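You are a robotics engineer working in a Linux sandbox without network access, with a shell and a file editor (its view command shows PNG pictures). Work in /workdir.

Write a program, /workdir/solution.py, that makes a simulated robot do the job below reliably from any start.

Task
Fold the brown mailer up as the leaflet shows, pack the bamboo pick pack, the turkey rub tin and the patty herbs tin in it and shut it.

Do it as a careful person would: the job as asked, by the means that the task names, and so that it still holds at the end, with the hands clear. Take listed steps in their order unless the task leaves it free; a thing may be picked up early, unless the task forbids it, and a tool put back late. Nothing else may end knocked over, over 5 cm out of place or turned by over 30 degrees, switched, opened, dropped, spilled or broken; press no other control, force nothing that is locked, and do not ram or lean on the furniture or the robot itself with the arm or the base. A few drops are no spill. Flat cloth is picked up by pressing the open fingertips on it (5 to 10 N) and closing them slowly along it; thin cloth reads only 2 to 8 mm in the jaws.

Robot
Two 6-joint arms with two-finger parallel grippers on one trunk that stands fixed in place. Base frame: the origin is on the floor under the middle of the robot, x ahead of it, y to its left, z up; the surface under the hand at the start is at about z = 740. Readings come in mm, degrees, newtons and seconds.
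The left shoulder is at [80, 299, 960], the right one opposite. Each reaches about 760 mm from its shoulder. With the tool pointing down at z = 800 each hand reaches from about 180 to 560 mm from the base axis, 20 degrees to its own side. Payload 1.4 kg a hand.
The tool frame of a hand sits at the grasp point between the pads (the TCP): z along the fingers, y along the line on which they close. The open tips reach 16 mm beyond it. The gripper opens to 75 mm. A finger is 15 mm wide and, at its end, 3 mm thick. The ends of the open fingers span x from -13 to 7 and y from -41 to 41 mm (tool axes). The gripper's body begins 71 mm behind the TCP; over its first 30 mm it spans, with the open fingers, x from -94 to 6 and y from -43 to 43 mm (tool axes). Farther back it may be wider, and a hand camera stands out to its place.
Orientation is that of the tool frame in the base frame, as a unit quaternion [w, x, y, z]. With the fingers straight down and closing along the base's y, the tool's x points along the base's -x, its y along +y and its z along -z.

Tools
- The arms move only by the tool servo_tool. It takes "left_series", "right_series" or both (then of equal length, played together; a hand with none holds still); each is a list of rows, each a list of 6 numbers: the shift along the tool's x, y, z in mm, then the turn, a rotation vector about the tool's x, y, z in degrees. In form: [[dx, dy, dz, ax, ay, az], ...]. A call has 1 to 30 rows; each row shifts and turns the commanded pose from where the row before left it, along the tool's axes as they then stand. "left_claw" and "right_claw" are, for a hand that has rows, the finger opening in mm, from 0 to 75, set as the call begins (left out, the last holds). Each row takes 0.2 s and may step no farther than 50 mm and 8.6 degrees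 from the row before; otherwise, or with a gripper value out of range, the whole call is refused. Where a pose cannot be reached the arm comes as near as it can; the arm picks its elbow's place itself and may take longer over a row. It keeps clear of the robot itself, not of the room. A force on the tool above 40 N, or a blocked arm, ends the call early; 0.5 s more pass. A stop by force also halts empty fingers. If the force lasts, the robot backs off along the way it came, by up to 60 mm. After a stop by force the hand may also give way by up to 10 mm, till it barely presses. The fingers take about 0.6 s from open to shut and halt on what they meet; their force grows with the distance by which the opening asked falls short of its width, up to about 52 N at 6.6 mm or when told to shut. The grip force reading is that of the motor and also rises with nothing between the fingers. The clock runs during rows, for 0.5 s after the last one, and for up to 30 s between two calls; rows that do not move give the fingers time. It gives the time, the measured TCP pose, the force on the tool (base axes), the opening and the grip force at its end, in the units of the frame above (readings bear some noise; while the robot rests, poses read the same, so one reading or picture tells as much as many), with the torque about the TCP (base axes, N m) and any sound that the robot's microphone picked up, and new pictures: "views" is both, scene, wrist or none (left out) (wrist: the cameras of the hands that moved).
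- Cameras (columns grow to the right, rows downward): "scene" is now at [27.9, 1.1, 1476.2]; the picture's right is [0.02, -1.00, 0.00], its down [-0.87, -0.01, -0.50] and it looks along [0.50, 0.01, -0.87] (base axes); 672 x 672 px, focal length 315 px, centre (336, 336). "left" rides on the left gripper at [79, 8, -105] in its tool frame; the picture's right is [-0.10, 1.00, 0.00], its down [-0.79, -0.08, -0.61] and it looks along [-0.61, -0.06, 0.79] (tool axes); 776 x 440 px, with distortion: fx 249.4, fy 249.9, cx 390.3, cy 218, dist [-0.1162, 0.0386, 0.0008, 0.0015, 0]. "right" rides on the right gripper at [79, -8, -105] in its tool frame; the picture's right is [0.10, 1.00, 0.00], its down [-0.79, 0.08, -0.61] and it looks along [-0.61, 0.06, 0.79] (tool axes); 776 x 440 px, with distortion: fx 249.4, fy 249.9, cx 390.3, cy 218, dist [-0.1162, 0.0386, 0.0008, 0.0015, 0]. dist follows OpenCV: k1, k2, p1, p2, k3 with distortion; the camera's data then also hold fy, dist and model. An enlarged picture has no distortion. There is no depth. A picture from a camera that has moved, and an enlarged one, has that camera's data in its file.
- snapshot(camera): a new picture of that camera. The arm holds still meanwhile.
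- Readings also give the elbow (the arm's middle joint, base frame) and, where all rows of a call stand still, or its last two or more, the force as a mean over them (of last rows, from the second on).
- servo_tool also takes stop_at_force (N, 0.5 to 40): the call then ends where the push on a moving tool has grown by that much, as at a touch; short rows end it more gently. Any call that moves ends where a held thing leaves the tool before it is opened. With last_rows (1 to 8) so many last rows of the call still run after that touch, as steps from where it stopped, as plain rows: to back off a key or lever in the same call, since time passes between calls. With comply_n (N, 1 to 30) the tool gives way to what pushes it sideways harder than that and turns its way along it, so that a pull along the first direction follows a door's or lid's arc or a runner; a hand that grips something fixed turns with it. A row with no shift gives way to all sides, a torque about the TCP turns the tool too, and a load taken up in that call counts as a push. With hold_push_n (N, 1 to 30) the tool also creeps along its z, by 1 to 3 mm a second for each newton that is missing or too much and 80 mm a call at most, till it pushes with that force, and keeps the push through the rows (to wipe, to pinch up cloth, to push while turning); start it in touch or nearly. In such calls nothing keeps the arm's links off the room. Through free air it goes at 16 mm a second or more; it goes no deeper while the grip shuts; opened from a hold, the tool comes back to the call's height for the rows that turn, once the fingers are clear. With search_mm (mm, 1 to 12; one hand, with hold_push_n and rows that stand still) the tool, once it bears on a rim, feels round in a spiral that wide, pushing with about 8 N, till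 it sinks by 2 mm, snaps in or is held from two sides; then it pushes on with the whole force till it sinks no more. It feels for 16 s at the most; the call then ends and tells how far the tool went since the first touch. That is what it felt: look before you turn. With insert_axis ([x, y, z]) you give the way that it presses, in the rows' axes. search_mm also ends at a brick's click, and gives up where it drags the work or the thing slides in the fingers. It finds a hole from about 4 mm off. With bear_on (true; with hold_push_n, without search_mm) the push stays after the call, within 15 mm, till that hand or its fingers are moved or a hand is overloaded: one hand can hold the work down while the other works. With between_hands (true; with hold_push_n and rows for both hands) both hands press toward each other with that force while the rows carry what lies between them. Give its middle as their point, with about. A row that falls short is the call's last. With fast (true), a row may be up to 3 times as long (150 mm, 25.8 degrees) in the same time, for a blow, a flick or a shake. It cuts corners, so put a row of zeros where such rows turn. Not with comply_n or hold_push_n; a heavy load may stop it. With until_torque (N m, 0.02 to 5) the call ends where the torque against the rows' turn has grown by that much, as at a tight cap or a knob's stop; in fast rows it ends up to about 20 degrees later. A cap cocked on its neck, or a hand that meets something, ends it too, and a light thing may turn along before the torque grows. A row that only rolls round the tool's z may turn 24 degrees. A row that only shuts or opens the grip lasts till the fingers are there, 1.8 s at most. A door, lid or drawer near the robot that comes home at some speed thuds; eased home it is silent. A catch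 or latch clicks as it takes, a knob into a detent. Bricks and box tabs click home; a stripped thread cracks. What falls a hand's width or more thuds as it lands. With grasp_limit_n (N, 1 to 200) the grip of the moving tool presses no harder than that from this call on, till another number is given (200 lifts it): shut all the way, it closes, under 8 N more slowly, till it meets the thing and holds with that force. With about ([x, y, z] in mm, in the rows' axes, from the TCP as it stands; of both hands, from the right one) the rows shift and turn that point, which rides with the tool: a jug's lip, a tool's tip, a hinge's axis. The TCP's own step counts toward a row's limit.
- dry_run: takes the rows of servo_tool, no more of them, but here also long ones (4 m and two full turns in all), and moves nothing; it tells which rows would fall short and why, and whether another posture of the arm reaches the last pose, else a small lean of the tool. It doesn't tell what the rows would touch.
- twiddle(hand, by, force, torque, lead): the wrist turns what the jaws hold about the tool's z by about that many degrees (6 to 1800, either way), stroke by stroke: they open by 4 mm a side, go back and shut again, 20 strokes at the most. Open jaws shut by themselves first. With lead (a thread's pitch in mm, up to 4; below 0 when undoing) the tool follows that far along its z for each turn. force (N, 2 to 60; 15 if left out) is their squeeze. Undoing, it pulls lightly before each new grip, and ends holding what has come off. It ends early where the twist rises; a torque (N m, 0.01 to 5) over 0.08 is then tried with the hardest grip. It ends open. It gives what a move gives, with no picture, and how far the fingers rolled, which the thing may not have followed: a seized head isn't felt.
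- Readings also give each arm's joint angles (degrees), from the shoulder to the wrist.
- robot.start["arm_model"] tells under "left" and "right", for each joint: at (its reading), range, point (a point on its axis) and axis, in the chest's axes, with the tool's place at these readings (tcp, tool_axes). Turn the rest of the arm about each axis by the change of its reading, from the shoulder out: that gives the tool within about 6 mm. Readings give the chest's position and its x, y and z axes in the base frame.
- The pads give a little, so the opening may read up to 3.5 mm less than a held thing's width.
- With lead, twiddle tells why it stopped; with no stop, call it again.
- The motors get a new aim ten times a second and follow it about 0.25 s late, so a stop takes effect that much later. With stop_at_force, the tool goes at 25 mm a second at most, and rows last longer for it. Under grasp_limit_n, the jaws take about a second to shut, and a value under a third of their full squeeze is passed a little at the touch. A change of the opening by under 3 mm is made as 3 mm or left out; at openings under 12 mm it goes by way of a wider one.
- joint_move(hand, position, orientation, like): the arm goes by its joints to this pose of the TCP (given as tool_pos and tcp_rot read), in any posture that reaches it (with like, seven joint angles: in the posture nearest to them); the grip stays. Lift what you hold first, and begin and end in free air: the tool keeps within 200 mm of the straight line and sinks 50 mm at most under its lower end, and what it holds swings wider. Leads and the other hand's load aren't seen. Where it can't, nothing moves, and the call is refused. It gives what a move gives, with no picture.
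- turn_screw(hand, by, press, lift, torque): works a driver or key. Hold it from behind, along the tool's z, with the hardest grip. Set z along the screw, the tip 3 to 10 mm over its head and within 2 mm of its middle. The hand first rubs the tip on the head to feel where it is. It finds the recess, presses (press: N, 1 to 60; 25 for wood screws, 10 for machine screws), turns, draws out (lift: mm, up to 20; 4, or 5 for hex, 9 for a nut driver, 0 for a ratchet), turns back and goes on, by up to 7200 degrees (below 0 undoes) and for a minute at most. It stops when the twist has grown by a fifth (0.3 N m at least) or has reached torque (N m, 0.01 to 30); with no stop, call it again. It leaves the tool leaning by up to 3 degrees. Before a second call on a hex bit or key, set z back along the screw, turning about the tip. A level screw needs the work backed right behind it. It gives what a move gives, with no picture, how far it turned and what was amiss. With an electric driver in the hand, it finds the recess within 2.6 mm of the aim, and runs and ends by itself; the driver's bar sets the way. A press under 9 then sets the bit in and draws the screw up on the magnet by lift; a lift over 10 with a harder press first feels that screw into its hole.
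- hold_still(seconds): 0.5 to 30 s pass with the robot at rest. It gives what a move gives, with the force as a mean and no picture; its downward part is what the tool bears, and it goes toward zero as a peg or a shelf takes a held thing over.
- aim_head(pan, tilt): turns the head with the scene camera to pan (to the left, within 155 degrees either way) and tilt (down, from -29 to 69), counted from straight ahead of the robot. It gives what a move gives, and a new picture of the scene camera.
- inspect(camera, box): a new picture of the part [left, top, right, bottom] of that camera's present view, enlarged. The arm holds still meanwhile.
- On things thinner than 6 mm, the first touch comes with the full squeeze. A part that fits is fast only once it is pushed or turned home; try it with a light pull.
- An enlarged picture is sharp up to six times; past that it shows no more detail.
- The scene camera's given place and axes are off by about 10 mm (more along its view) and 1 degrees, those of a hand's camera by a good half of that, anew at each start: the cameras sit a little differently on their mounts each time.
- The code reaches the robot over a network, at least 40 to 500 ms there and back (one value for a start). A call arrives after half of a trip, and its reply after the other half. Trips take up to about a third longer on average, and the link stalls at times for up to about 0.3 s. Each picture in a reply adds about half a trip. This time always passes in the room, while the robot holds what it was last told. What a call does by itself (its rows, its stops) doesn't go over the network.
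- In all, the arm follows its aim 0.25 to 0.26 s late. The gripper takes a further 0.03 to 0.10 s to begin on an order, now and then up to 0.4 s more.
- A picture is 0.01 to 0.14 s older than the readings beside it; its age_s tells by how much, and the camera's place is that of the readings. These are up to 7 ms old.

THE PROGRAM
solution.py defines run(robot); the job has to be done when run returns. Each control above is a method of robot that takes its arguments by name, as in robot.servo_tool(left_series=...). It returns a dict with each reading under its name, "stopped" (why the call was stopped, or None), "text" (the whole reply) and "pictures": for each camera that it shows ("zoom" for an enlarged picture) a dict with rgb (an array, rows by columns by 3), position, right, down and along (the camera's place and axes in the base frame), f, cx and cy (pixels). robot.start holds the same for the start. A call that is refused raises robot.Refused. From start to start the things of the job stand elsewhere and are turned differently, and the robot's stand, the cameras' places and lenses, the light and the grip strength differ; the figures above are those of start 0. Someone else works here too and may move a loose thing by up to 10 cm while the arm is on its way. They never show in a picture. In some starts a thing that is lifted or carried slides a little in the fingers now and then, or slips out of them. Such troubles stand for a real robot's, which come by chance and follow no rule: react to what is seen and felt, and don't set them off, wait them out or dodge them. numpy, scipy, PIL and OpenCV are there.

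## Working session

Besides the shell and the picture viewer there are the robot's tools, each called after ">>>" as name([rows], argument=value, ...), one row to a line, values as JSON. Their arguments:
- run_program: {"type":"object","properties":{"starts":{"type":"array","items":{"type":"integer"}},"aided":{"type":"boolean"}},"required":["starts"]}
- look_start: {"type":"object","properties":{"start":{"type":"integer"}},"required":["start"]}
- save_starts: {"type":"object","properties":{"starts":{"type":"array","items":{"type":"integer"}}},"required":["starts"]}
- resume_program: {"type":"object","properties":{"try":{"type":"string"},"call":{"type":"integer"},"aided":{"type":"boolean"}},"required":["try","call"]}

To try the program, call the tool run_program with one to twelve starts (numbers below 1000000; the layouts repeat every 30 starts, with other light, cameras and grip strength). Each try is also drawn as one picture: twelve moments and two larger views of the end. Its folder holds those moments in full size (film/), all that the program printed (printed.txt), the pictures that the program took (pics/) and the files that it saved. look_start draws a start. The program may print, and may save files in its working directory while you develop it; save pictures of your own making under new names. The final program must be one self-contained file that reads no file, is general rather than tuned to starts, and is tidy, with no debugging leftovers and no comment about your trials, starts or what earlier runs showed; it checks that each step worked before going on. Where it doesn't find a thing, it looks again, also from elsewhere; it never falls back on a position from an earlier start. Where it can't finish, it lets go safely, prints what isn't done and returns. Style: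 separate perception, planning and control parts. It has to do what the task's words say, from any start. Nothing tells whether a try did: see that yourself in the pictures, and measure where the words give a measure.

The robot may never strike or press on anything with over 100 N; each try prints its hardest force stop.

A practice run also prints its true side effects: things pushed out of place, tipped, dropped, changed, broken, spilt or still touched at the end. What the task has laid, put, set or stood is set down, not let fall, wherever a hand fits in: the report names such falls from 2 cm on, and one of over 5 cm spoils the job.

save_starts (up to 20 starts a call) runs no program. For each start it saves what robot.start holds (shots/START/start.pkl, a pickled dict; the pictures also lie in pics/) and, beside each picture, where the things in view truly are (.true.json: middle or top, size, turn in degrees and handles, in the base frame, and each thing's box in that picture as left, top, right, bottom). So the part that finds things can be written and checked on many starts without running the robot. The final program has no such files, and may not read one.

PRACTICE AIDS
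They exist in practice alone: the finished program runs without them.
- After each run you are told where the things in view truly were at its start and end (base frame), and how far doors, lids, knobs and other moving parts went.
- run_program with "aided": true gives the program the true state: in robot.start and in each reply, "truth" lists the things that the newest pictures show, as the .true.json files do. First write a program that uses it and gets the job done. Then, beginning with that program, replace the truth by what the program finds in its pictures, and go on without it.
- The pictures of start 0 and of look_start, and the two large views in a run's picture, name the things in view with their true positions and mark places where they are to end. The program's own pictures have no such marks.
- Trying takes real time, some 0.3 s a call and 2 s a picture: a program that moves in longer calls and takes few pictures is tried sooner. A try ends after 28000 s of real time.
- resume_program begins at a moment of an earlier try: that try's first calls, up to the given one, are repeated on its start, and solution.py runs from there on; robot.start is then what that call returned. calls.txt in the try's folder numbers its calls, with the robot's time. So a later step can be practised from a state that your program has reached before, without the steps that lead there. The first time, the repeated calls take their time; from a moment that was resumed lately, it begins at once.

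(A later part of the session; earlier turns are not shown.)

```bash
cd /workdir && wc -l src/*.py && cat src/64_fold.py
```

```text
    21 src/00_head.py
   117 src/10_geometry.py
   115 src/20_mailer.py
    27 src/21_items.py
   139 src/22_arm.py
   112 src/30_camera.py
   185 src/32_blank.py
    63 src/34_table.py
   245 src/36_track.py
   108 src/40_plan.py
   171 src/42_table_plan.py
   211 src/44_folds.py
   221 src/50_control.py
   180 src/60_job.py
    75 src/62_prepare.py
   286 src/64_fold.py
   125 src/66_pack.py
   132 src/68_shut.py
    51 src/70_run.py
  2584 total
# ======================================================================================
# Steps: the back and front walls
#
# A crease springs back by some 65 degrees, so each is folded that much too far, or held till it is locked.
# ======================================================================================

def pry_wing(job):
    """Lifts the left wing off the table, so that a finger gets under it."""
    rig, hand = job.rig, "left"
    pry, press, lift, angle = Pry(job.mailer, hand, "wing-", "wing-", (141.8, 184), 27), 5.0, 2.2, 45
    rig.swing({hand: backed_off(pry.aim(0, (-9, 0, 15)).tool, 30)}, claws={hand: pry.OPENING})
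    job.work(hand, pry.aim(0, (-9, 0, 6)), speed=90)
    rig.settle(hand, within=2)
    job.work(hand, pry.aim(0, (-8, 0, -3)), pry.aim(0, (3, 0, -3)), speed=GENTLY)
    rig.trim[hand][:] = 0
    job.work(hand, pry.aim(0, pry.offset_of(rig.tool(hand)) + [0.3 * press, 0, -0.6], press, -3), speed=60)
    offset = pry.offset_of(rig.tool(hand))
    job.work(hand, *[pry.aim(step, offset, press, lift * min(step / 12, 1)) for step in np.linspace(0, angle, 7)[1:]], speed=70)
    clear = pry.aim(0.6 * angle, (-15, offset[1], 0))
    job.work(hand, pry.aim(0.7 * angle, offset, 0.6 * press), clear, raised(clear.tool, 15), speed=90)
    job.expect({"wing-": 18})


def take_flat_wing(job):
    """The left hand takes the left wing of the flat blank, while the right one holds the lid down."""
    rig, hand = job.rig, "left"
    job.hold("right", lid_rest)
    for _ in range(6):
        if job.mailer.angles["wing-"] < 11:
            pry_wing(job)
            job.look()
    if job.mailer.angles["wing-"] < 11:
        raise Trouble("the wing could not be lifted")
    scoop, out = wing_grip(job.mailer, 0, 42, 20, depth=26), job.mailer.direction("floor", -1, 0, 0)
    rig.swing({hand: raised(shifted(scoop.tool, 50 * out), 25)}, claws={hand: 50})
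    job.work(hand, raised(shifted(scoop.tool, 28 * out), 10), speed=80)
    rig.settle(hand, within=2)
    job.work(hand, shifted(scoop.tool, 28 * out), speed=GENTLY)
    job.work(hand, scoop, speed=50)
    job.expect({"wing-": 42})
    job.pinch(hand, scoop, "wing-", force=20)
    job.let_go("right")


def take_raised_wing(job):
    """The left hand takes the left wing of a lid that already stands off the table."""
    def plan(mailer):
        back, lid, wing = (mailer.angles[crease] for crease in ("back", "lid", "wing-"))
        usual, heading = between(BACK_WALL_ROLL, back + lid)
        return wing_grip(mailer, back, np.clip(usual, wing - 15, wing + 15), heading, lid=lid)

    aim = job.approach("left", plan, 45)
    job.work("left", backed_off(aim.tool, 40), aim, speed=70)
    job.pinch("left", aim, "wing-", force=20)


def raise_back_wall(job):
    """The left hand rolls the lid and the back wall over the floor by the wing; then both slide the mailer to the right."""
    rig = job.rig
    job.hold("right", floor_press)
    mailer, place = job.mailer, job.layout.at(-10, -80, 11)
    job.work("left", *[wing_grip(mailer, *state, push=2.2) for state in BACK_WALL_ROLL if state[0] > mailer.angles["back"] + 5],
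             wing_grip(mailer, 111, 0, -36, push=0.7, weight=3.5), speed=90)
    pull = 0.4 * unit((place - mailer.place)[:3, 3])
    states = [mailer.moved(blend(mailer.place, place, share)) for share in (0.02, 0.5, 1)]
    rig.follow({"right": [floor_press(state, 10, pull) for state in states] + [floor_press(states[-1], 10)],
                "left": [wing_grip(state, 105, 0, -36, weight=2) for state in states]}, speed=70)
    job.mailer = states[-1].folded({"back": 105, "lid": 5, "wing-": 0})
    job.let_go("right")
    rig.line("right", shifted(rig.tool("right"), job.mailer.direction("floor", 200, 0, 30)), speed=200)


def overfold_back_wall(job):
    """The right hand presses the back wall far down, so that it stays upright; the left one bends the lid back."""
    rig, mailer = job.rig, job.mailer
    job.work("left", wing_grip(mailer, 118, -3, -36, weight=4.2), wing_grip(mailer, 138, -13, -36, weight=3.3), speed=80)
    job.mailer = mailer.folded({"back": 136, "wing-": -8, "lid": 7})
    job.look()
    mailer, start = job.mailer, job.mailer.angles["back"]
    hold = WingHold(mailer, rig.tool("left"))
    rig.swing({"right": backed_off(back_press(mailer, start, gap=15).tool, 50)})
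    job.work("right", back_press(mailer, start, gap=15), back_press(mailer, start), speed=90)
    force = min(28, rig.strongest("right", DOWN, TIP, lag=95))
    rig.follow({"right": [back_press(mailer, *press) for press in ((142, 8), (148, 15), (153, force))],
                "left": [hold.aim(mailer, *state) for state in ((142, 3, -10, 2), (148, 0, -12, 1), (153, -4, -12, 0))]},
               speed=60, wait=15)
    rig.follow({"right": [back_press(mailer, 153, force)], "left": [hold.aim(mailer, 153, -34, -6, push=-3)]}, speed=60)
    rig.follow({"right": [back_press(mailer, 148, 3), back_press(mailer, 132, gap=15)],
                "left": [hold.aim(mailer, 148, -22, -6, 1), hold.aim(mailer, 132, -10, -4, 1.5)]}, speed=90)
    rig.line("right", backed_off(rig.goal["right"].tool, 70), speed=200)
    job.stand_by("right")
    job.work("left", hold.aim(mailer, 112, -10, 0, 1), hold.aim(mailer, 98, -10, 4, 0.5))
    job.expect({"back": 98, "lid": -10, "wing-": 4})
    return hold


def offer_front_wall(job, hold):
    """The left hand rocks the mailer back, so that the front wall comes off the table; the right one takes it."""
    rig = job.rig
    mailer = job.mailer.moved(job.layout.at(10, -20, 27))
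    job.work("left", hold.aim(mailer, 75, -10, 10, 1), hold.aim(mailer, 50, -10, 18, 1.5), speed=80)
    job.mailer = mailer.folded({"back": 73, "wing-": 18}).rocked(22)
    job.look()
    tilt = job.mailer.tilt()
    job.expect({"front": 40 - tilt})
    aim = wall_grip(job.mailer, "right")
    rig.swing({"right": backed_off(aim.tool, 60)}, claws={"right": 72})
    job.work("right", aim, speed=80)
    job.pinch("right", aim, "front")
    tool = rig.tool("left")
    del job.grips["left"]
    job.work("left", tool, claw=30, wait=2)
    job.work("left", shifted(tool, job.mailer.direction("wing-", -50, 0, 0)), speed=150)
    job.park("left")


def raise_front_wall(job):
    tilt, mailer = job.mailer.tilt(), job.mailer.moved(job.layout.at(yaw=9))
    states = [(tilt, 40, 0), (tilt / 2, 50, 2), (0, 58, 3.5), (0, 80, 3.5), (0, 100, 3.5), (0, 80, 10)]
    job.work("right", *[wall_grip(mailer.rocked(rock).folded({"front": slope - rock}), "right", weight)
                        for rock, slope, weight in states], speed=70)
    job.mailer, job.holder = mailer.folded({"front": 80, "back": 85, "wing-": 10}), "right"
    job.look()


def fold_long_walls(job):
    job.look()
    if job.mailer.angles["front"] > 25:
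        return
    if job.mailer.angles["back"] > 15:
        take_raised_wing(job)
    else:
        if not job.layout.is_laid_ready(job.mailer.place, 2):
            make_room(job)
        take_flat_wing(job)
    raise_back_wall(job)
    offer_front_wall(job, overfold_back_wall(job))
    raise_front_wall(job)


# ======================================================================================
# Steps: the ears and the side walls, with one hand on the front wall
# ======================================================================================

def hold_front_wall(job, hand):
    """Makes a hand the holder, by the front wall; the other one lets go."""
    rig, former = job.rig, job.holder
    if former == hand:
        return
    if former is None:
        job.look()
    aim = job.approach(hand, lambda mailer: wall_grip(mailer.folded({"front": max(mailer.angles["front"], 45)}), hand), 45)
    job.work(hand, backed_off(aim.tool, 40), aim, speed=80)
    rig.settle(hand, within=2)
    job.expect({"front": max(job.mailer.angles["front"], 45)})
    job.pinch(hand, aim, "front")
    job.holder, front = hand, job.mailer.angles["front"]
    if former:
        rig.follow({hand: [wall_grip(job.mailer, hand, 5)], former: [rig.goal[former].tool]})
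        job.let_go(former, opening=32)
        job.stand_by(former)
    else:
        rig.line(hand, *[wall_grip(job.mailer.folded({"front": angle}), hand, 3.5) for angle in np.linspace(front, 86, 4)], speed=70)
        job.expect({"front": 86})
        carry_to(job, job.layout.at(), 86)


def carry_to(job, place, front):
    """The holder slides the mailer to a place and sets the front wall's angle."""
    hand, before = job.holder, job.mailer
    job.mailer = before.moved(place).folded({"front": front})
    job.rig.line(hand, wall_grip(before, hand, 2), wall_grip(job.mailer, hand, 2), wall_grip(job.mailer, hand, 10), speed=60)
    job.look()


def fold_ear(job, hand, wall):
    rig, end, rest = job.rig, 155, 82
    sweep = ear_sweep(job.mailer.folded({"back": max(job.mailer.angles["back"], 76)}), hand, wall)
    force = job.push_through(sweep, end)
    for _ in range(3):
        lag = sweep.lag(end, rig.tool(hand))
        if lag < 3:
            break
        force += min(lag, 15) * 0.13
        job.work(hand, sweep.aim(end, force), speed=80)
    clear = sweep.aim(rest, gap=12)
    job.work(hand, *[sweep.aim(rest + share * (end - rest), 0.6 * share * force) for share in (0.8, 0.6, 0.4, 0.2, 0)],
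             clear, backed_off(clear.tool, 70), speed=120)
    job.expect({sweep.crease: rest})
    job.stand_by(hand)
    job.look()


def fold_ears(job, hand):
    hold_front_wall(job, other(hand))
    place = job.layout.at(yaw=9 * outward(hand))
    if apart(job.mailer.place, place) > 20:
        carry_to(job, place, 80)
    for wall in ("front", "back"):
        ear = f"{wall}_ear{SIDES[side_of(hand)]}"
        for _ in range(3):
            if job.mailer.angles[ear] < 65:
                fold_ear(job, hand, wall)
        if job.mailer.angles[ear] < 65:
            raise Trouble(f"the {hand} {wall} ear doesn't stay in")


def heel(job, tilt=45):
    """The holder heels the mailer over, so that the far side wall comes off the table by a finger's breadth."""
    rig, hand, lean = job.rig, job.holder, outward(job.holder)
    rig.line(hand, wall_grip(job.mailer.folded({"front": 80}), hand))
    mailer = job.mailer.folded({"front": 80}).moved(job.layout.at(-5, 40 * lean, -5 * lean))
    rig.line(hand, *[heeling(mailer, hand, angle, 2.6 * min(angle / 15, 1)) for angle in np.linspace(0, tilt, 5)], speed=100)
    job.mailer = mailer.folded({"outer" + SIDES[lean]: 17, "front": 91}).moved(job.layout.at())
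    rig.line(hand, *[heeling(mailer, hand, angle, 0.06 * max(angle - 20, 0)) for angle in np.linspace(tilt, 0, 5)[1:]],
             wall_grip(job.mailer.folded({"front": 80}), hand, 2), wall_grip(job.mailer, hand, 10), speed=100)
    job.look()


def pull_back_wall_up(job, hand):
    """Pulls the back wall upright by its ear: an ear that stands too high would keep the side wall from rolling in."""
    mailer, ear = job.mailer, "back_ear" + SIDES[side_of(hand)]
    aim, upright = ear_grip(mailer, hand), mailer.folded({"back": 92, ear: 88})
    job.rig.swing({hand: backed_off(aim.tool, 70)}, claws={hand: 40})
    job.work(hand, aim, speed=90)
    job.pinch(hand, aim, ear, force=20)
    job.work(hand, ear_grip(upright.folded({"back": (92 + mailer.angles["back"]) / 2}), hand, 1), ear_grip(upright, hand, 4), speed=60)
    del job.grips[hand]
    job.work(hand, ear_grip(upright, hand, 2), claw=30, grasp_limit_n=200, wait=3)
    job.work(hand, ear_grip(upright, hand), backed_off(ear_grip(upright, hand).tool, 70), speed=150)
    job.mailer = upright.folded({"back": 86})
    job.stand_by(hand)
    job.look()


def press_tabs_home(job, roll):
    """Pinches the double wall hard, then lightly, and drags its inner wall down.  Gives whether the tabs clicked."""
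    hand, clicks = roll.hand, 0
    for squeeze in (5, 4, 6):
        job.work(hand, roll.straddling(24, 2), claw=25, grasp_limit_n=200, speed=30, wait=1)
        for height, force, grip_force, wait in ((30, -1, 200, 5), (28, 0, squeeze, 3), (22, 9, squeeze, 3), (16, 14, squeeze, 3)):
            job.work(hand, roll.straddling(height, force), claw=0, grasp_limit_n=grip_force, speed=20 if force < 0 else 120, wait=wait)
            clicks += job.rig.clicks()
            if clicks > 1:
                return True
    return clicks > 0


def roll_side_wall(job, hand):
    """Raises a side wall, rolls it over the ears and presses its tabs into their slots."""
    rig, roll = job.rig, Roll(job.mailer, hand)
    start = job.mailer.angles[roll.outer]
    rig.swing({hand: backed_off(roll.raising(start, gap=30).tool, 30)}, claws={hand: 0})
    job.work(hand, roll.raising(start, gap=25), roll.raising(start, gap=3), speed=90)
    job.work(hand, *[roll.raising(angle, 1.8 * min((angle - start) / 20, 1)) for angle in np.linspace(start, 90, 7)[1:]], speed=80)
    job.work(hand, roll.rolling(45), claw=WIDE_OPEN, wait=2)
    job.work(hand, *[roll.rolling(angle) for angle in (60, 75, 90, 105, 120, 130)], speed=60)
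    job.work(hand, roll.straddling(30, 3), claw=40, speed=60, wait=2)
    latched = press_tabs_home(job, roll)
    job.work(hand, roll.straddling(22), claw=35, grasp_limit_n=200, wait=3)
    job.work(hand, backed_off(roll.straddling(22).tool, 20), roll.straddling(95), speed=150)
    locked = {kind + SIDES[roll.side]: angle for kind, angle in DOUBLE_WALL.items()}
    job.expect(locked)
    if latched:
        job.latched.update(locked)
        job.seen = job.mailer
    job.stand_by(hand)
    job.look()
    if not latched:
        raise Trouble(f"the tabs of the {hand} side wall did not click home")


def fold_side(job, hand):
    hold_front_wall(job, other(hand))
    outer = "outer" + SIDES[side_of(hand)]
    for tilt in (45, 55):
        if job.mailer.angles[outer] < 10:
            job.park(hand)
            heel(job, tilt)
    if job.mailer.angles[outer] < 10:
        raise Trouble(f"the {hand} side wall doesn't come off the table")
    if job.mailer.angles["back"] < 85:
        pull_back_wall_up(job, hand)
    roll_side_wall(job, hand)
```

```bash
cd /workdir && cat src/44_folds.py && cat src/50_control.py
```

```text
# ======================================================================================
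# Planning: the folds
# ======================================================================================

class Pry:
    """Lifting a flap that lies flat, by the friction of one open finger on its cut edge."""

    OPENING = 30.0

    def __init__(self, mailer, hand, crease, panel, edge, back):
        self.mailer, self.crease, self.panel = mailer, crease, panel
        self.side = side_of(hand)
        self.edge = np.array([self.side * edge[0], edge[1], 1.0])
        self.radius = edge[0] - abs(PANELS[crease].pivot[0])
        self.rotation = attitude(mailer, hand, 14, back, 90)
        self.corner = np.array([6.0 if back > 3 else 0.0, -self.side * self.OPENING / 2, TIP[2] + 1])

    def aim(self, angle, offset, press=0.0, lift=0.0):
        """The finger at an offset (inward, backward, up) from the edge, pressing on it and lifting it."""
        state = self.mailer.folded({self.crease: angle})
        place = state.point(self.panel, *(self.edge + np.array(offset) * [-self.side, 1, 1]))
        return Aim(tool_at(place, self.rotation, self.corner),
                   state.direction(self.panel, -self.side * press, 0, lift), self.corner)

    def offset_of(self, tool, angle=0.0):
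        frame = self.mailer.folded({self.crease: angle}).frame(self.panel)
        return (carry(inverse(frame) @ tool, self.corner) - self.edge) * [-self.side, 1, 1]


BACK_WALL_ROLL = [(15, 42, 12), (30, 40, 2), (45, 35, -10), (60, 28, -20), (75, 20, -28), (90, 10, -33), (102, 3, -36)]


def wing_grip(mailer, back, wing, heading, push=0.0, weight=0.0, depth=30, lid=None):
    """The left hand on the left wing, with the back wall at an angle."""
    state = mailer.folded({"back": back, "lid": np.clip(back / 4, 0, 5) if lid is None else lid, "wing-": wing})
    return grip(state, "wing-", (depth - 141.8, 182), heading, -1, state.direction("lid", 0, 0, push) + weight * DOWN)


def floor_press(mailer, force=0.0, pull=(0, 0, 0)):
    """The right hand's shut fingers on the floor, clear of the lid as it comes over."""
    return touch(mailer.point("floor", 60, -25, CARD), attitude(mailer, "right", 33, 20, 10), DOWN, force * (DOWN + pull))


def lid_rest(mailer):
    """The right hand's shut fingers on the lid of the flat blank."""
    return touch(mailer.point("lid", 40, 150, CARD), attitude(mailer, "right", 15, 25, 45), DOWN)


class WingHold:
    """The left hand's grip on the left wing as it was seen, and the aims that put the mailer into other states."""

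    def __init__(self, mailer, tool):
        self.seat = inverse(mailer.frame("wing-")) @ tool

    def aim(self, mailer, back, lid, wing, weight=0.0, push=0.0):
        state = mailer.folded({"back": back, "lid": lid, "wing-": wing})
        return Aim(state.frame("wing-") @ self.seat, state.direction("lid", 0, 0, push) + weight * DOWN)


def back_press(mailer, back, force=0.0, gap=0.0):
    """The right hand's shut fingers on the outside of the back wall, which already leans over the floor."""
    state = mailer.folded({"back": back})
    normal = state.direction("back", 0, 0, 1)
    return touch(state.point("back", 62, 110, -gap), attitude(mailer, "right", 14, -2, 30), normal,
                 force * unit(normal + 2 * DOWN))


def wall_grip(mailer, hand, weight=0.0):
    """A hand on its own half of the front wall, leaning out of the other hand's way.  It bears on the crease."""
    side = side_of(hand)
    tool = grip(mailer, "front", (side * 54, -93), 90 + side * 30, -side).tool
    return Aim(tool, weight * DOWN, carry(inverse(tool), mailer.point("floor", side * 45, -HALF_DEPTH, 0)))


def heeling(mailer, hand, tilt, weight):
    """The hand on the front wall heels the mailer over and so folds the far side's crease against the table."""
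    side = side_of(other(hand))
    state = mailer.heeled(side, tilt)
    tool = wall_grip(state, hand).tool
    return Aim(tool, weight * DOWN, carry(inverse(tool), state.point("outer" + SIDES[side], side * 155, 0, 0)))


class Sweep:
    """Folding a panel with the shut fingers on its outer face.

    `leanings` holds the hand's attitude for a few angles of the crease, `torques` what the crease takes (N mm).
    """

    def __init__(self, mailer, hand, crease, spot, leanings, torques, weight=0.0):
        self.mailer, self.hand, self.crease, self.weight = mailer, hand, crease, weight
        self.spot = np.array([side_of(hand) * spot[0], spot[1]])
        self.leanings, self.torques = leanings, torques
        self.start = mailer.angles[crease]
        panel = PANELS[crease]
        self.radius = np.linalg.norm(np.cross(panel.axis, [*self.spot, CARD / 2] - panel.pivot))

    def aim(self, angle, force=0.0, gap=0.0):
        state = self.mailer.folded({self.crease: angle})
        normal = state.direction(self.crease, 0, 0, 1)
        rotation = attitude(self.mailer, self.hand, *between(self.leanings, angle))
        return touch(state.point(self.crease, *self.spot, -gap), rotation, normal,
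                     force * normal + min(force, self.weight) * DOWN)

    def force(self, angle):
        """A crease that has been folded before gives easily up to the angle of that fold."""
        share = np.clip((angle - self.start) / (11 + 0.8 * max(self.start, 0)), 0, 1)
        return share * between(self.torques, angle)[0] / self.radius

    def lag(self, angle, tool):
        """By how many degrees the fingers are short of an angle."""
        aim, normal = self.aim(angle), self.mailer.folded({self.crease: angle}).direction(self.crease, 0, 0, 1)
        return np.degrees((carry(aim.tool, aim.point) - carry(tool, aim.point)) @ normal / self.radius)


def ear_sweep(mailer, hand, wall):
    if wall == "front":
        spot, leanings = (139, -79), [(-15, 15, 36, 0), (45, 33, 25, 45), (100, 40, 12, 80), (170, 28, 0, 90)]
    else:
        spot, leanings = (139, 74), [(15, 54, -8, 100), (40, 54, 0, 100), (60, 54, 16, 95), (80, 46, 24, 60),
                                     (100, 38, 22, 20), (120, 32, 16, -10), (160, 28, 22, -10)]
    return Sweep(mailer, hand, f"{wall}_ear{SIDES[side_of(hand)]}", spot, leanings, [(0, 90)], 1.0 * (wall == "back"))


def ear_grip(mailer, hand, force=0.0):
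    """The fingers on both faces of a back ear, by which the back wall is pulled upright."""
    side = side_of(hand)
    ear = "back_ear" + SIDES[side]
    tool = grip(mailer, ear, (side * 127, 92), -90 - side * 38, side).tool
    return Aim(tool, force * unit(mailer.direction("back", 0, -1, 1)))


class Roll:
    """Raising a side wall, rolling its inner wall over the ears, and pinching the two together."""

    OPENING = 75.0
    REACH = 22.0

    def __init__(self, mailer, hand):
        self.mailer, self.hand, self.side = mailer, hand, side_of(hand)
        self.outer, self.rim, self.inner = (kind + SIDES[self.side] for kind in ("outer", "rim", "inner"))
        self.far_finger = np.array([0.0, self.side * (self.OPENING / 2 + 1.5), TIP[2]])

    def state(self, raised, rolled=0.0):
        rim = min(0.7 * rolled, 90)
        return self.mailer.folded({self.outer: raised, self.rim: rim, self.inner: rolled - rim})

    def raising(self, angle, force=0.0, gap=0.0):
        """The shut fingers under the end of the inner wall."""
        state, slope = self.state(angle), max(angle, 62.0)
        along = self.mailer.direction("floor", self.side * cos(slope), 0, sin(slope))
        normal = self.mailer.direction("floor", -self.side * sin(slope), 0, cos(slope))
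        place = state.point(self.inner, self.side * 230.2, 0, 0) - self.REACH * along - gap * normal
        push = state.direction(self.inner, -self.side * np.tan(np.radians(max(slope - angle - 20, 0))), 0, 1)
        return touch(place, attitude(self.mailer, self.hand, *between([(45, 40, 10), (90, 25, 22)], angle), 90), normal,
                     force * push)

    def rolling(self, angle):
        """The far one of the open fingers on the inner wall.  It drags toward the wall's end, so that the rim folds."""
        state, lever = self.state(90, angle), between([(45, 26), (130, 42)], angle)[0]
        rotation = attitude(self.mailer, self.hand, *between([(45, 10), (90, 0)], angle), 28, 90)
        return Aim(tool_at(state.point(self.inner, self.side * (168 + lever), 0, -1), rotation, self.far_finger),
                   125 / lever * state.direction(self.inner, self.side * 0.6, 0, 1), self.far_finger)

    def straddling(self, height, force=0.0):
        """The fingers on both sides of the double wall."""
        place = self.mailer.point("floor", self.side * 95, 0, height)
        return Aim(tool_at(place, attitude(self.mailer, self.hand, 0, 28, 90)), force * DOWN)


class LidHand:
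    """A hand that lies level at a side edge of the lid, with one finger before the lid and one behind."""

    ALONG = 177.0
    SLANT = 20.0
    LEVER = 38.0

    def __init__(self, hand):
        self.side = side_of(hand)
        self.wing = "wing" + SIDES[self.side]

    def clamp(self, mailer, weight=0.0):
        """The fingers on both faces of the lid.  They bear on its hinge."""
        tool = grip(mailer, "lid", (self.side * 64, self.ALONG), 90 + (90 + self.SLANT) * self.side, self.side).tool
        return Aim(tool, weight * DOWN, carry(inverse(tool), mailer.point("lid", self.side * 45, 119.5, CARD / 2)))

    def folding(self, mailer, angle, force=0.0, gap=0.0):
        """The front one of the wide open fingers on the outside of the wing."""
        state, finger = mailer.folded({self.wing: angle}), [0, self.side * (39 + 1.5 * cos(angle)), TIP[2]]
        place = state.point(self.wing, self.side * (WING_X + self.LEVER), self.ALONG, -gap)
        return Aim(tool_at(place, self.clamp(state).tool[:3, :3], finger), state.direction(self.wing, 0, 0, force), finger)

    def pinching(self, mailer):
        """The fingers closing on the wing and the lid; they push inward so that the wing doesn't wedge them out."""
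        return Aim(self.clamp(mailer).tool, mailer.direction("lid", -self.side * 2.0, 0, 0))


def tuck_sweep(mailer):
    return Sweep(mailer, "left", "tuck", (25, 265), [(0, 35, 0, 0), (60, 35, 15, 0), (120, 30, 42, 0)], [(0, 250)])


def jog(mailer, y, height=35):
    """The left hand's shut fingers behind the mailer."""
    return tool_at(mailer.point("floor", 0, y, height), attitude(mailer, "left", 45, -8, 0))


def lid_press(mailer, force=0.0, gap=0.0):
    """The left hand's shut fingers on top of the lid, near its front edge."""
    normal = mailer.direction("lid", 0, 0, 1)
    return touch(mailer.point("lid", -10, 214, -gap), attitude(mailer, "left", 20, 8, 20), normal, force * normal)


# ======================================================================================
# Control
# ======================================================================================

GENTLY = 25.0


class Rig:
    """The robot: moves the hands to true poses and takes pictures."""

    def __init__(self, robot):
        self.robot = robot
        self.reply = start = robot.start
        self.arms, self.sent, self.goal, self.joints, self.trim, self.leads = {}, {}, {}, {}, {}, {}
        for hand in HANDS:
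            seat = inverse(read_pose(start, hand)) @ camera_pose(start["pictures"][hand])
            self.arms[hand] = ArmModel(start["arm_model"][hand], np.array(start["chest position"]), seat)
            self.sent[hand] = read_pose(start, hand)
            self._start_from_reading(hand)
        self.calibration = Calibration(self.arms)
        self.overview = None
        self.boldness = 1.0

    # -- readings --

    def read_joints(self, hand):
        arm, rounded = self.arms[hand], read_joints(self.reply, hand)
        exact = arm.solve(read_pose(self.reply, hand), rounded, arm.as_read)
        return rounded if exact is None else exact

    def tool(self, hand):
        return self.arms[hand].truly(self.read_joints(hand))

    def point(self, hand, point=TIP):
        return carry(self.tool(hand), point)

    def opening(self, hand):
        return self.reply[hand + "_grip_width"]

    def push(self, hand, point=TIP):
        """The force with which a point of the tool pushes, from how far the soft joints trail their aims."""
        joints = self.read_joints(hand)
        per_newton = np.stack([self.arms[hand].yield_to(joints, axis, point) for axis in np.eye(3)], 1)
        return np.linalg.lstsq(per_newton, self.leads[hand][0] - joints, rcond=None)[0]

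    def strongest(self, hand, direction, point, lag):
        """The force in a direction at which the hand trails its aim by a lag (mm); less once an arm has counted as blocked."""
        arm, joints = self.arms[hand], self.joints[hand]
        step = difference(arm.as_read(joints + arm.yield_to(joints, 10 * direction, point)), arm.as_read(joints))
        return 10 * self.boldness * lag / np.linalg.norm(step[:3])

    def view(self, camera, box=None):
        if box is None:
            picture = self.robot.snapshot(camera=camera)["pictures"][camera]
        else:
            picture = self.robot.inspect(camera=camera, box=[int(value) for value in box])["pictures"]["zoom"]
        view = View(picture, camera, None if camera == "scene" else self.read_joints(camera))
        view.camera = self.calibration.camera(view)
        return view

    def close_view(self, place, radius):
        """An enlarged picture of the scene camera, of what lies within a radius of a place."""
        middle = self.overview.pixels(np.asarray(place, float))
        half = radius * self.overview.focal[0] / carry(inverse(self.overview.camera), place)[2]
        middle = np.clip(middle, half, self.overview.size - half)
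        return self.view("scene", [*(middle - half), *(middle + half)])

    def sight(self, view):
        """Prepares a picture for the tracker; the arms hide part of it."""
        obstacles = []
        for hand in HANDS:
            parts = self.arms[hand].body(self.read_joints(hand), self.opening(hand))
            obstacles += parts[:3] if hand == view.name else parts
        return Sight(view, np.median(self.calibration.card_brownness[view.name]), obstacles)

    def look_over(self):
        self.overview = self.view("scene")
        return self.overview

    def clicks(self):
        return str(self.reply.get("heard")).count("click")

    # -- moves --

    def _start_from_reading(self, hand):
        self.joints[hand] = self.read_joints(hand)
        self.goal[hand] = Aim(self.tool(hand))
        self.trim[hand] = np.zeros(6)
        self.leads[hand] = self.joints[hand], np.zeros(6)

    def _command_reading(self, hand):
        """Makes the pose in which a hand stands its command; a call that is cut short leaves the command elsewhere."""
        reading, self.sent[hand] = self.reply, read_pose(self.reply, hand)
        with suppress(self.robot.Refused):
            self.reply = self.robot.joint_move(hand=hand, position=reading[hand + "_tool_pos"],
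                                               orientation=reading[hand + "_tcp_rot"], like=reading[hand + "_joint angles"])

    def models_changed(self):
        for hand in HANDS:
            goal = self.goal[hand]
            self.goal[hand] = Aim(self.arms[hand].truly(self.joints[hand]), goal.force, goal.point)

    def _with_lead(self, hand, joints):
        """The pose to send for a joint aim: each joint is led a little, to get over its friction."""
        last, lead = self.leads[hand]
        lead = np.clip(lead + 0.5 * (joints - last), -FRICTION_LEAD, FRICTION_LEAD)
        self.leads[hand] = joints, lead
        return self.arms[hand].as_read(joints + lead)

    def _rows(self, aims):
        """Rows that take each hand through its list of joint aims, and the aim that each row leads to."""
        rows, sources = {hand: [] for hand in aims}, []
        for index in range(max(len(series) for series in aims.values())):
            starts = dict(self.sent)
            ends = {hand: self._with_lead(hand, series[min(index, len(series) - 1)]) for hand, series in aims.items()}
            steps = np.array([difference(ends[hand], starts[hand]) for hand in aims])
            count = int(max(np.linalg.norm(steps[:, :3], axis=1).max() / 49,
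                            np.linalg.norm(steps[:, 3:], axis=1).max() / 8.5)) + 1
            sources += [index] * count
            for hand in aims:
                for share in np.arange(1, count + 1) / count:
                    target = blend(starts[hand], ends[hand], share)
                    step = inverse(self.sent[hand]) @ target
                    rows[hand].append([float(value) for value in (*step[:3, 3], *turn_vector(step))])
                    self.sent[hand] = target
        return rows, sources

    def _play(self, aims, claws=None, jolted=False, **options):
        """Sends the hands through their joint aims.  After a first jolt, as at a touch of the table, they go on slowly."""
        rows, sources = self._rows(aims)
        options.update({hand + "_claw": float(claw) for hand, claw in (claws or {}).items()})
        for first in range(0, max(map(len, rows.values())), 30):
            self.reply = self.robot.servo_tool(**options, **{hand + "_series": rows[hand][first:first + 30] for hand in rows})
            cut_short = self.reply["stopped"] or next((key for key in self.reply if "out of reach" in key), None)
            if not cut_short:
                continue
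            jolt = re.search(r"row (\d+).* passed its limit", cut_short)
            if jolted or not jolt:
                self.boldness *= 0.9 if "blocked" in cut_short else 1
                for hand in HANDS:
                    self._command_reading(hand)
                    self._start_from_reading(hand)
                raise Trouble(f"a move was cut short ({cut_short})")
            rest = {}
            for hand, series in aims.items():
                self._command_reading(hand)
                stops = [self.read_joints(hand)] + series[min(sources[first + int(jolt[1]) - 1], len(series) - 1):]
                rest[hand] = [a + share * (b - a) for a, b in zip(stops, stops[1:]) for share in (1 / 3, 2 / 3, 1)]
            return self._play(rest, jolted=True, **options)

    def _solve(self, hand, tool, near):
        joints = self.arms[hand].solve(tool, near)
        if joints is None or self.arms[hand].margin(joints) < 0:
            raise Trouble(f"the {hand} hand can't reach {np.round(tool[:3, 3])}")
        return joints

    def _joint_aim(self, hand, joints, aim):
        return joints + self.arms[hand].yield_to(joints, aim.force, aim.point, aim.torque) + self.trim[hand]

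    def _row_count(self, hand, a, b, speed):
        step = difference(b.tool, a.tool)
        travel = np.linalg.norm(carry(b.tool, b.point) - carry(a.tool, b.point)) + 3 * np.linalg.norm(b.force - a.force)
        return int(np.ceil(max(travel / (0.2 * speed), np.linalg.norm(step[:3]) / 40, np.linalg.norm(step[3:]) / 7, 1)))

    def follow(self, paths, speed=120, claws=None, wait=0, **options):
        """Moves hands along straight lines through their aims; several hands pass theirs at the same time."""
        paths = {hand: [aim if isinstance(aim, Aim) else Aim(aim) for aim in path] for hand, path in paths.items()}
        series = {hand: [] for hand in paths}
        last = {hand: self.goal[hand] for hand in paths}
        joints = {hand: self.joints[hand] for hand in paths}
        for index in range(max(len(path) for path in paths.values())):
            ends = {hand: path[min(index, len(path) - 1)] for hand, path in paths.items()}
            count = max(self._row_count(hand, last[hand], ends[hand], speed) for hand in paths)
            for hand, end in ends.items():
                centre = pose(end.point)
                torque = last[hand].torque + np.cross(last[hand].place() - carry(last[hand].tool, end.point), last[hand].force)
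                for share in np.arange(1, count + 1) / count:
                    tool = blend(last[hand].tool @ centre, end.tool @ centre, share) @ inverse(centre)
                    joints[hand] = self._solve(hand, tool, joints[hand])
                    force = last[hand].force + share * (end.force - last[hand].force)
                    aim = Aim(tool, force, end.point, torque + share * (end.torque - torque))
                    series[hand].append(self._joint_aim(hand, joints[hand], aim))
            last = ends
        self.goal.update(last)
        self.joints.update(joints)
        self._play({hand: rows + rows[-1:] * wait for hand, rows in series.items()}, claws, **options)

    def line(self, hand, *aims, claw=None, **options):
        self.follow({hand: aims}, claws=None if claw is None else {hand: claw}, **options)

    def glide(self, hand, goal):
        """Moves a hand along a straight line, and turns it the way round that its wrist allows."""
        start, end, origin = self.joints[hand], self._solve(hand, goal, READY_JOINTS), self.goal[hand].tool
        self.line(hand, *[pose(blend(origin, goal, share)[:3, 3], self.arms[hand].truly(start + share * (end - start))[:3, :3])
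                          for share in (0.25, 0.5, 0.75, 1)])

    def swing(self, goals, claws=None):
        """Moves hands through free air by their joints."""
        series, ends = {}, {hand: self._solve(hand, goal, READY_JOINTS) for hand, goal in goals.items()}
        for hand, goal in goals.items():
            arm, start, end = self.arms[hand], self.joints[hand], ends[hand]
            probes = [arm.as_read(start + share * (end - start)) for share in np.linspace(0, 1, 11)]
            steps = np.array([difference(b, a) for a, b in zip(probes, probes[1:])])
            count = int(np.ceil(10 * max(np.linalg.norm(steps[:, :3], axis=1).max() / 40,
                                         np.linalg.norm(steps[:, 3:], axis=1).max() / 7.5, 0.1)))
            series[hand] = [start + share * (end - start) for share in np.arange(1, count + 1) / count]
            self.goal[hand], self.joints[hand], self.trim[hand] = Aim(goal), end, np.zeros(6)
        self._play(series, claws)

    def settle(self, *hands, within=1.0, tries=3):
        """Trims away what friction has left between free hands and their goals."""
        for _ in range(tries):
            off = [hand for hand in hands
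                   if np.linalg.norm(carry(self.tool(hand), TIP) - carry(self.goal[hand].tool, TIP)) > within]
            if not off:
                return
            for hand in off:
                self.trim[hand] += np.clip(0.7 * (self.joints[hand] - self.read_joints(hand)), -1.5, 1.5)
            self.follow({hand: [self.goal[hand]] for hand in off})
```

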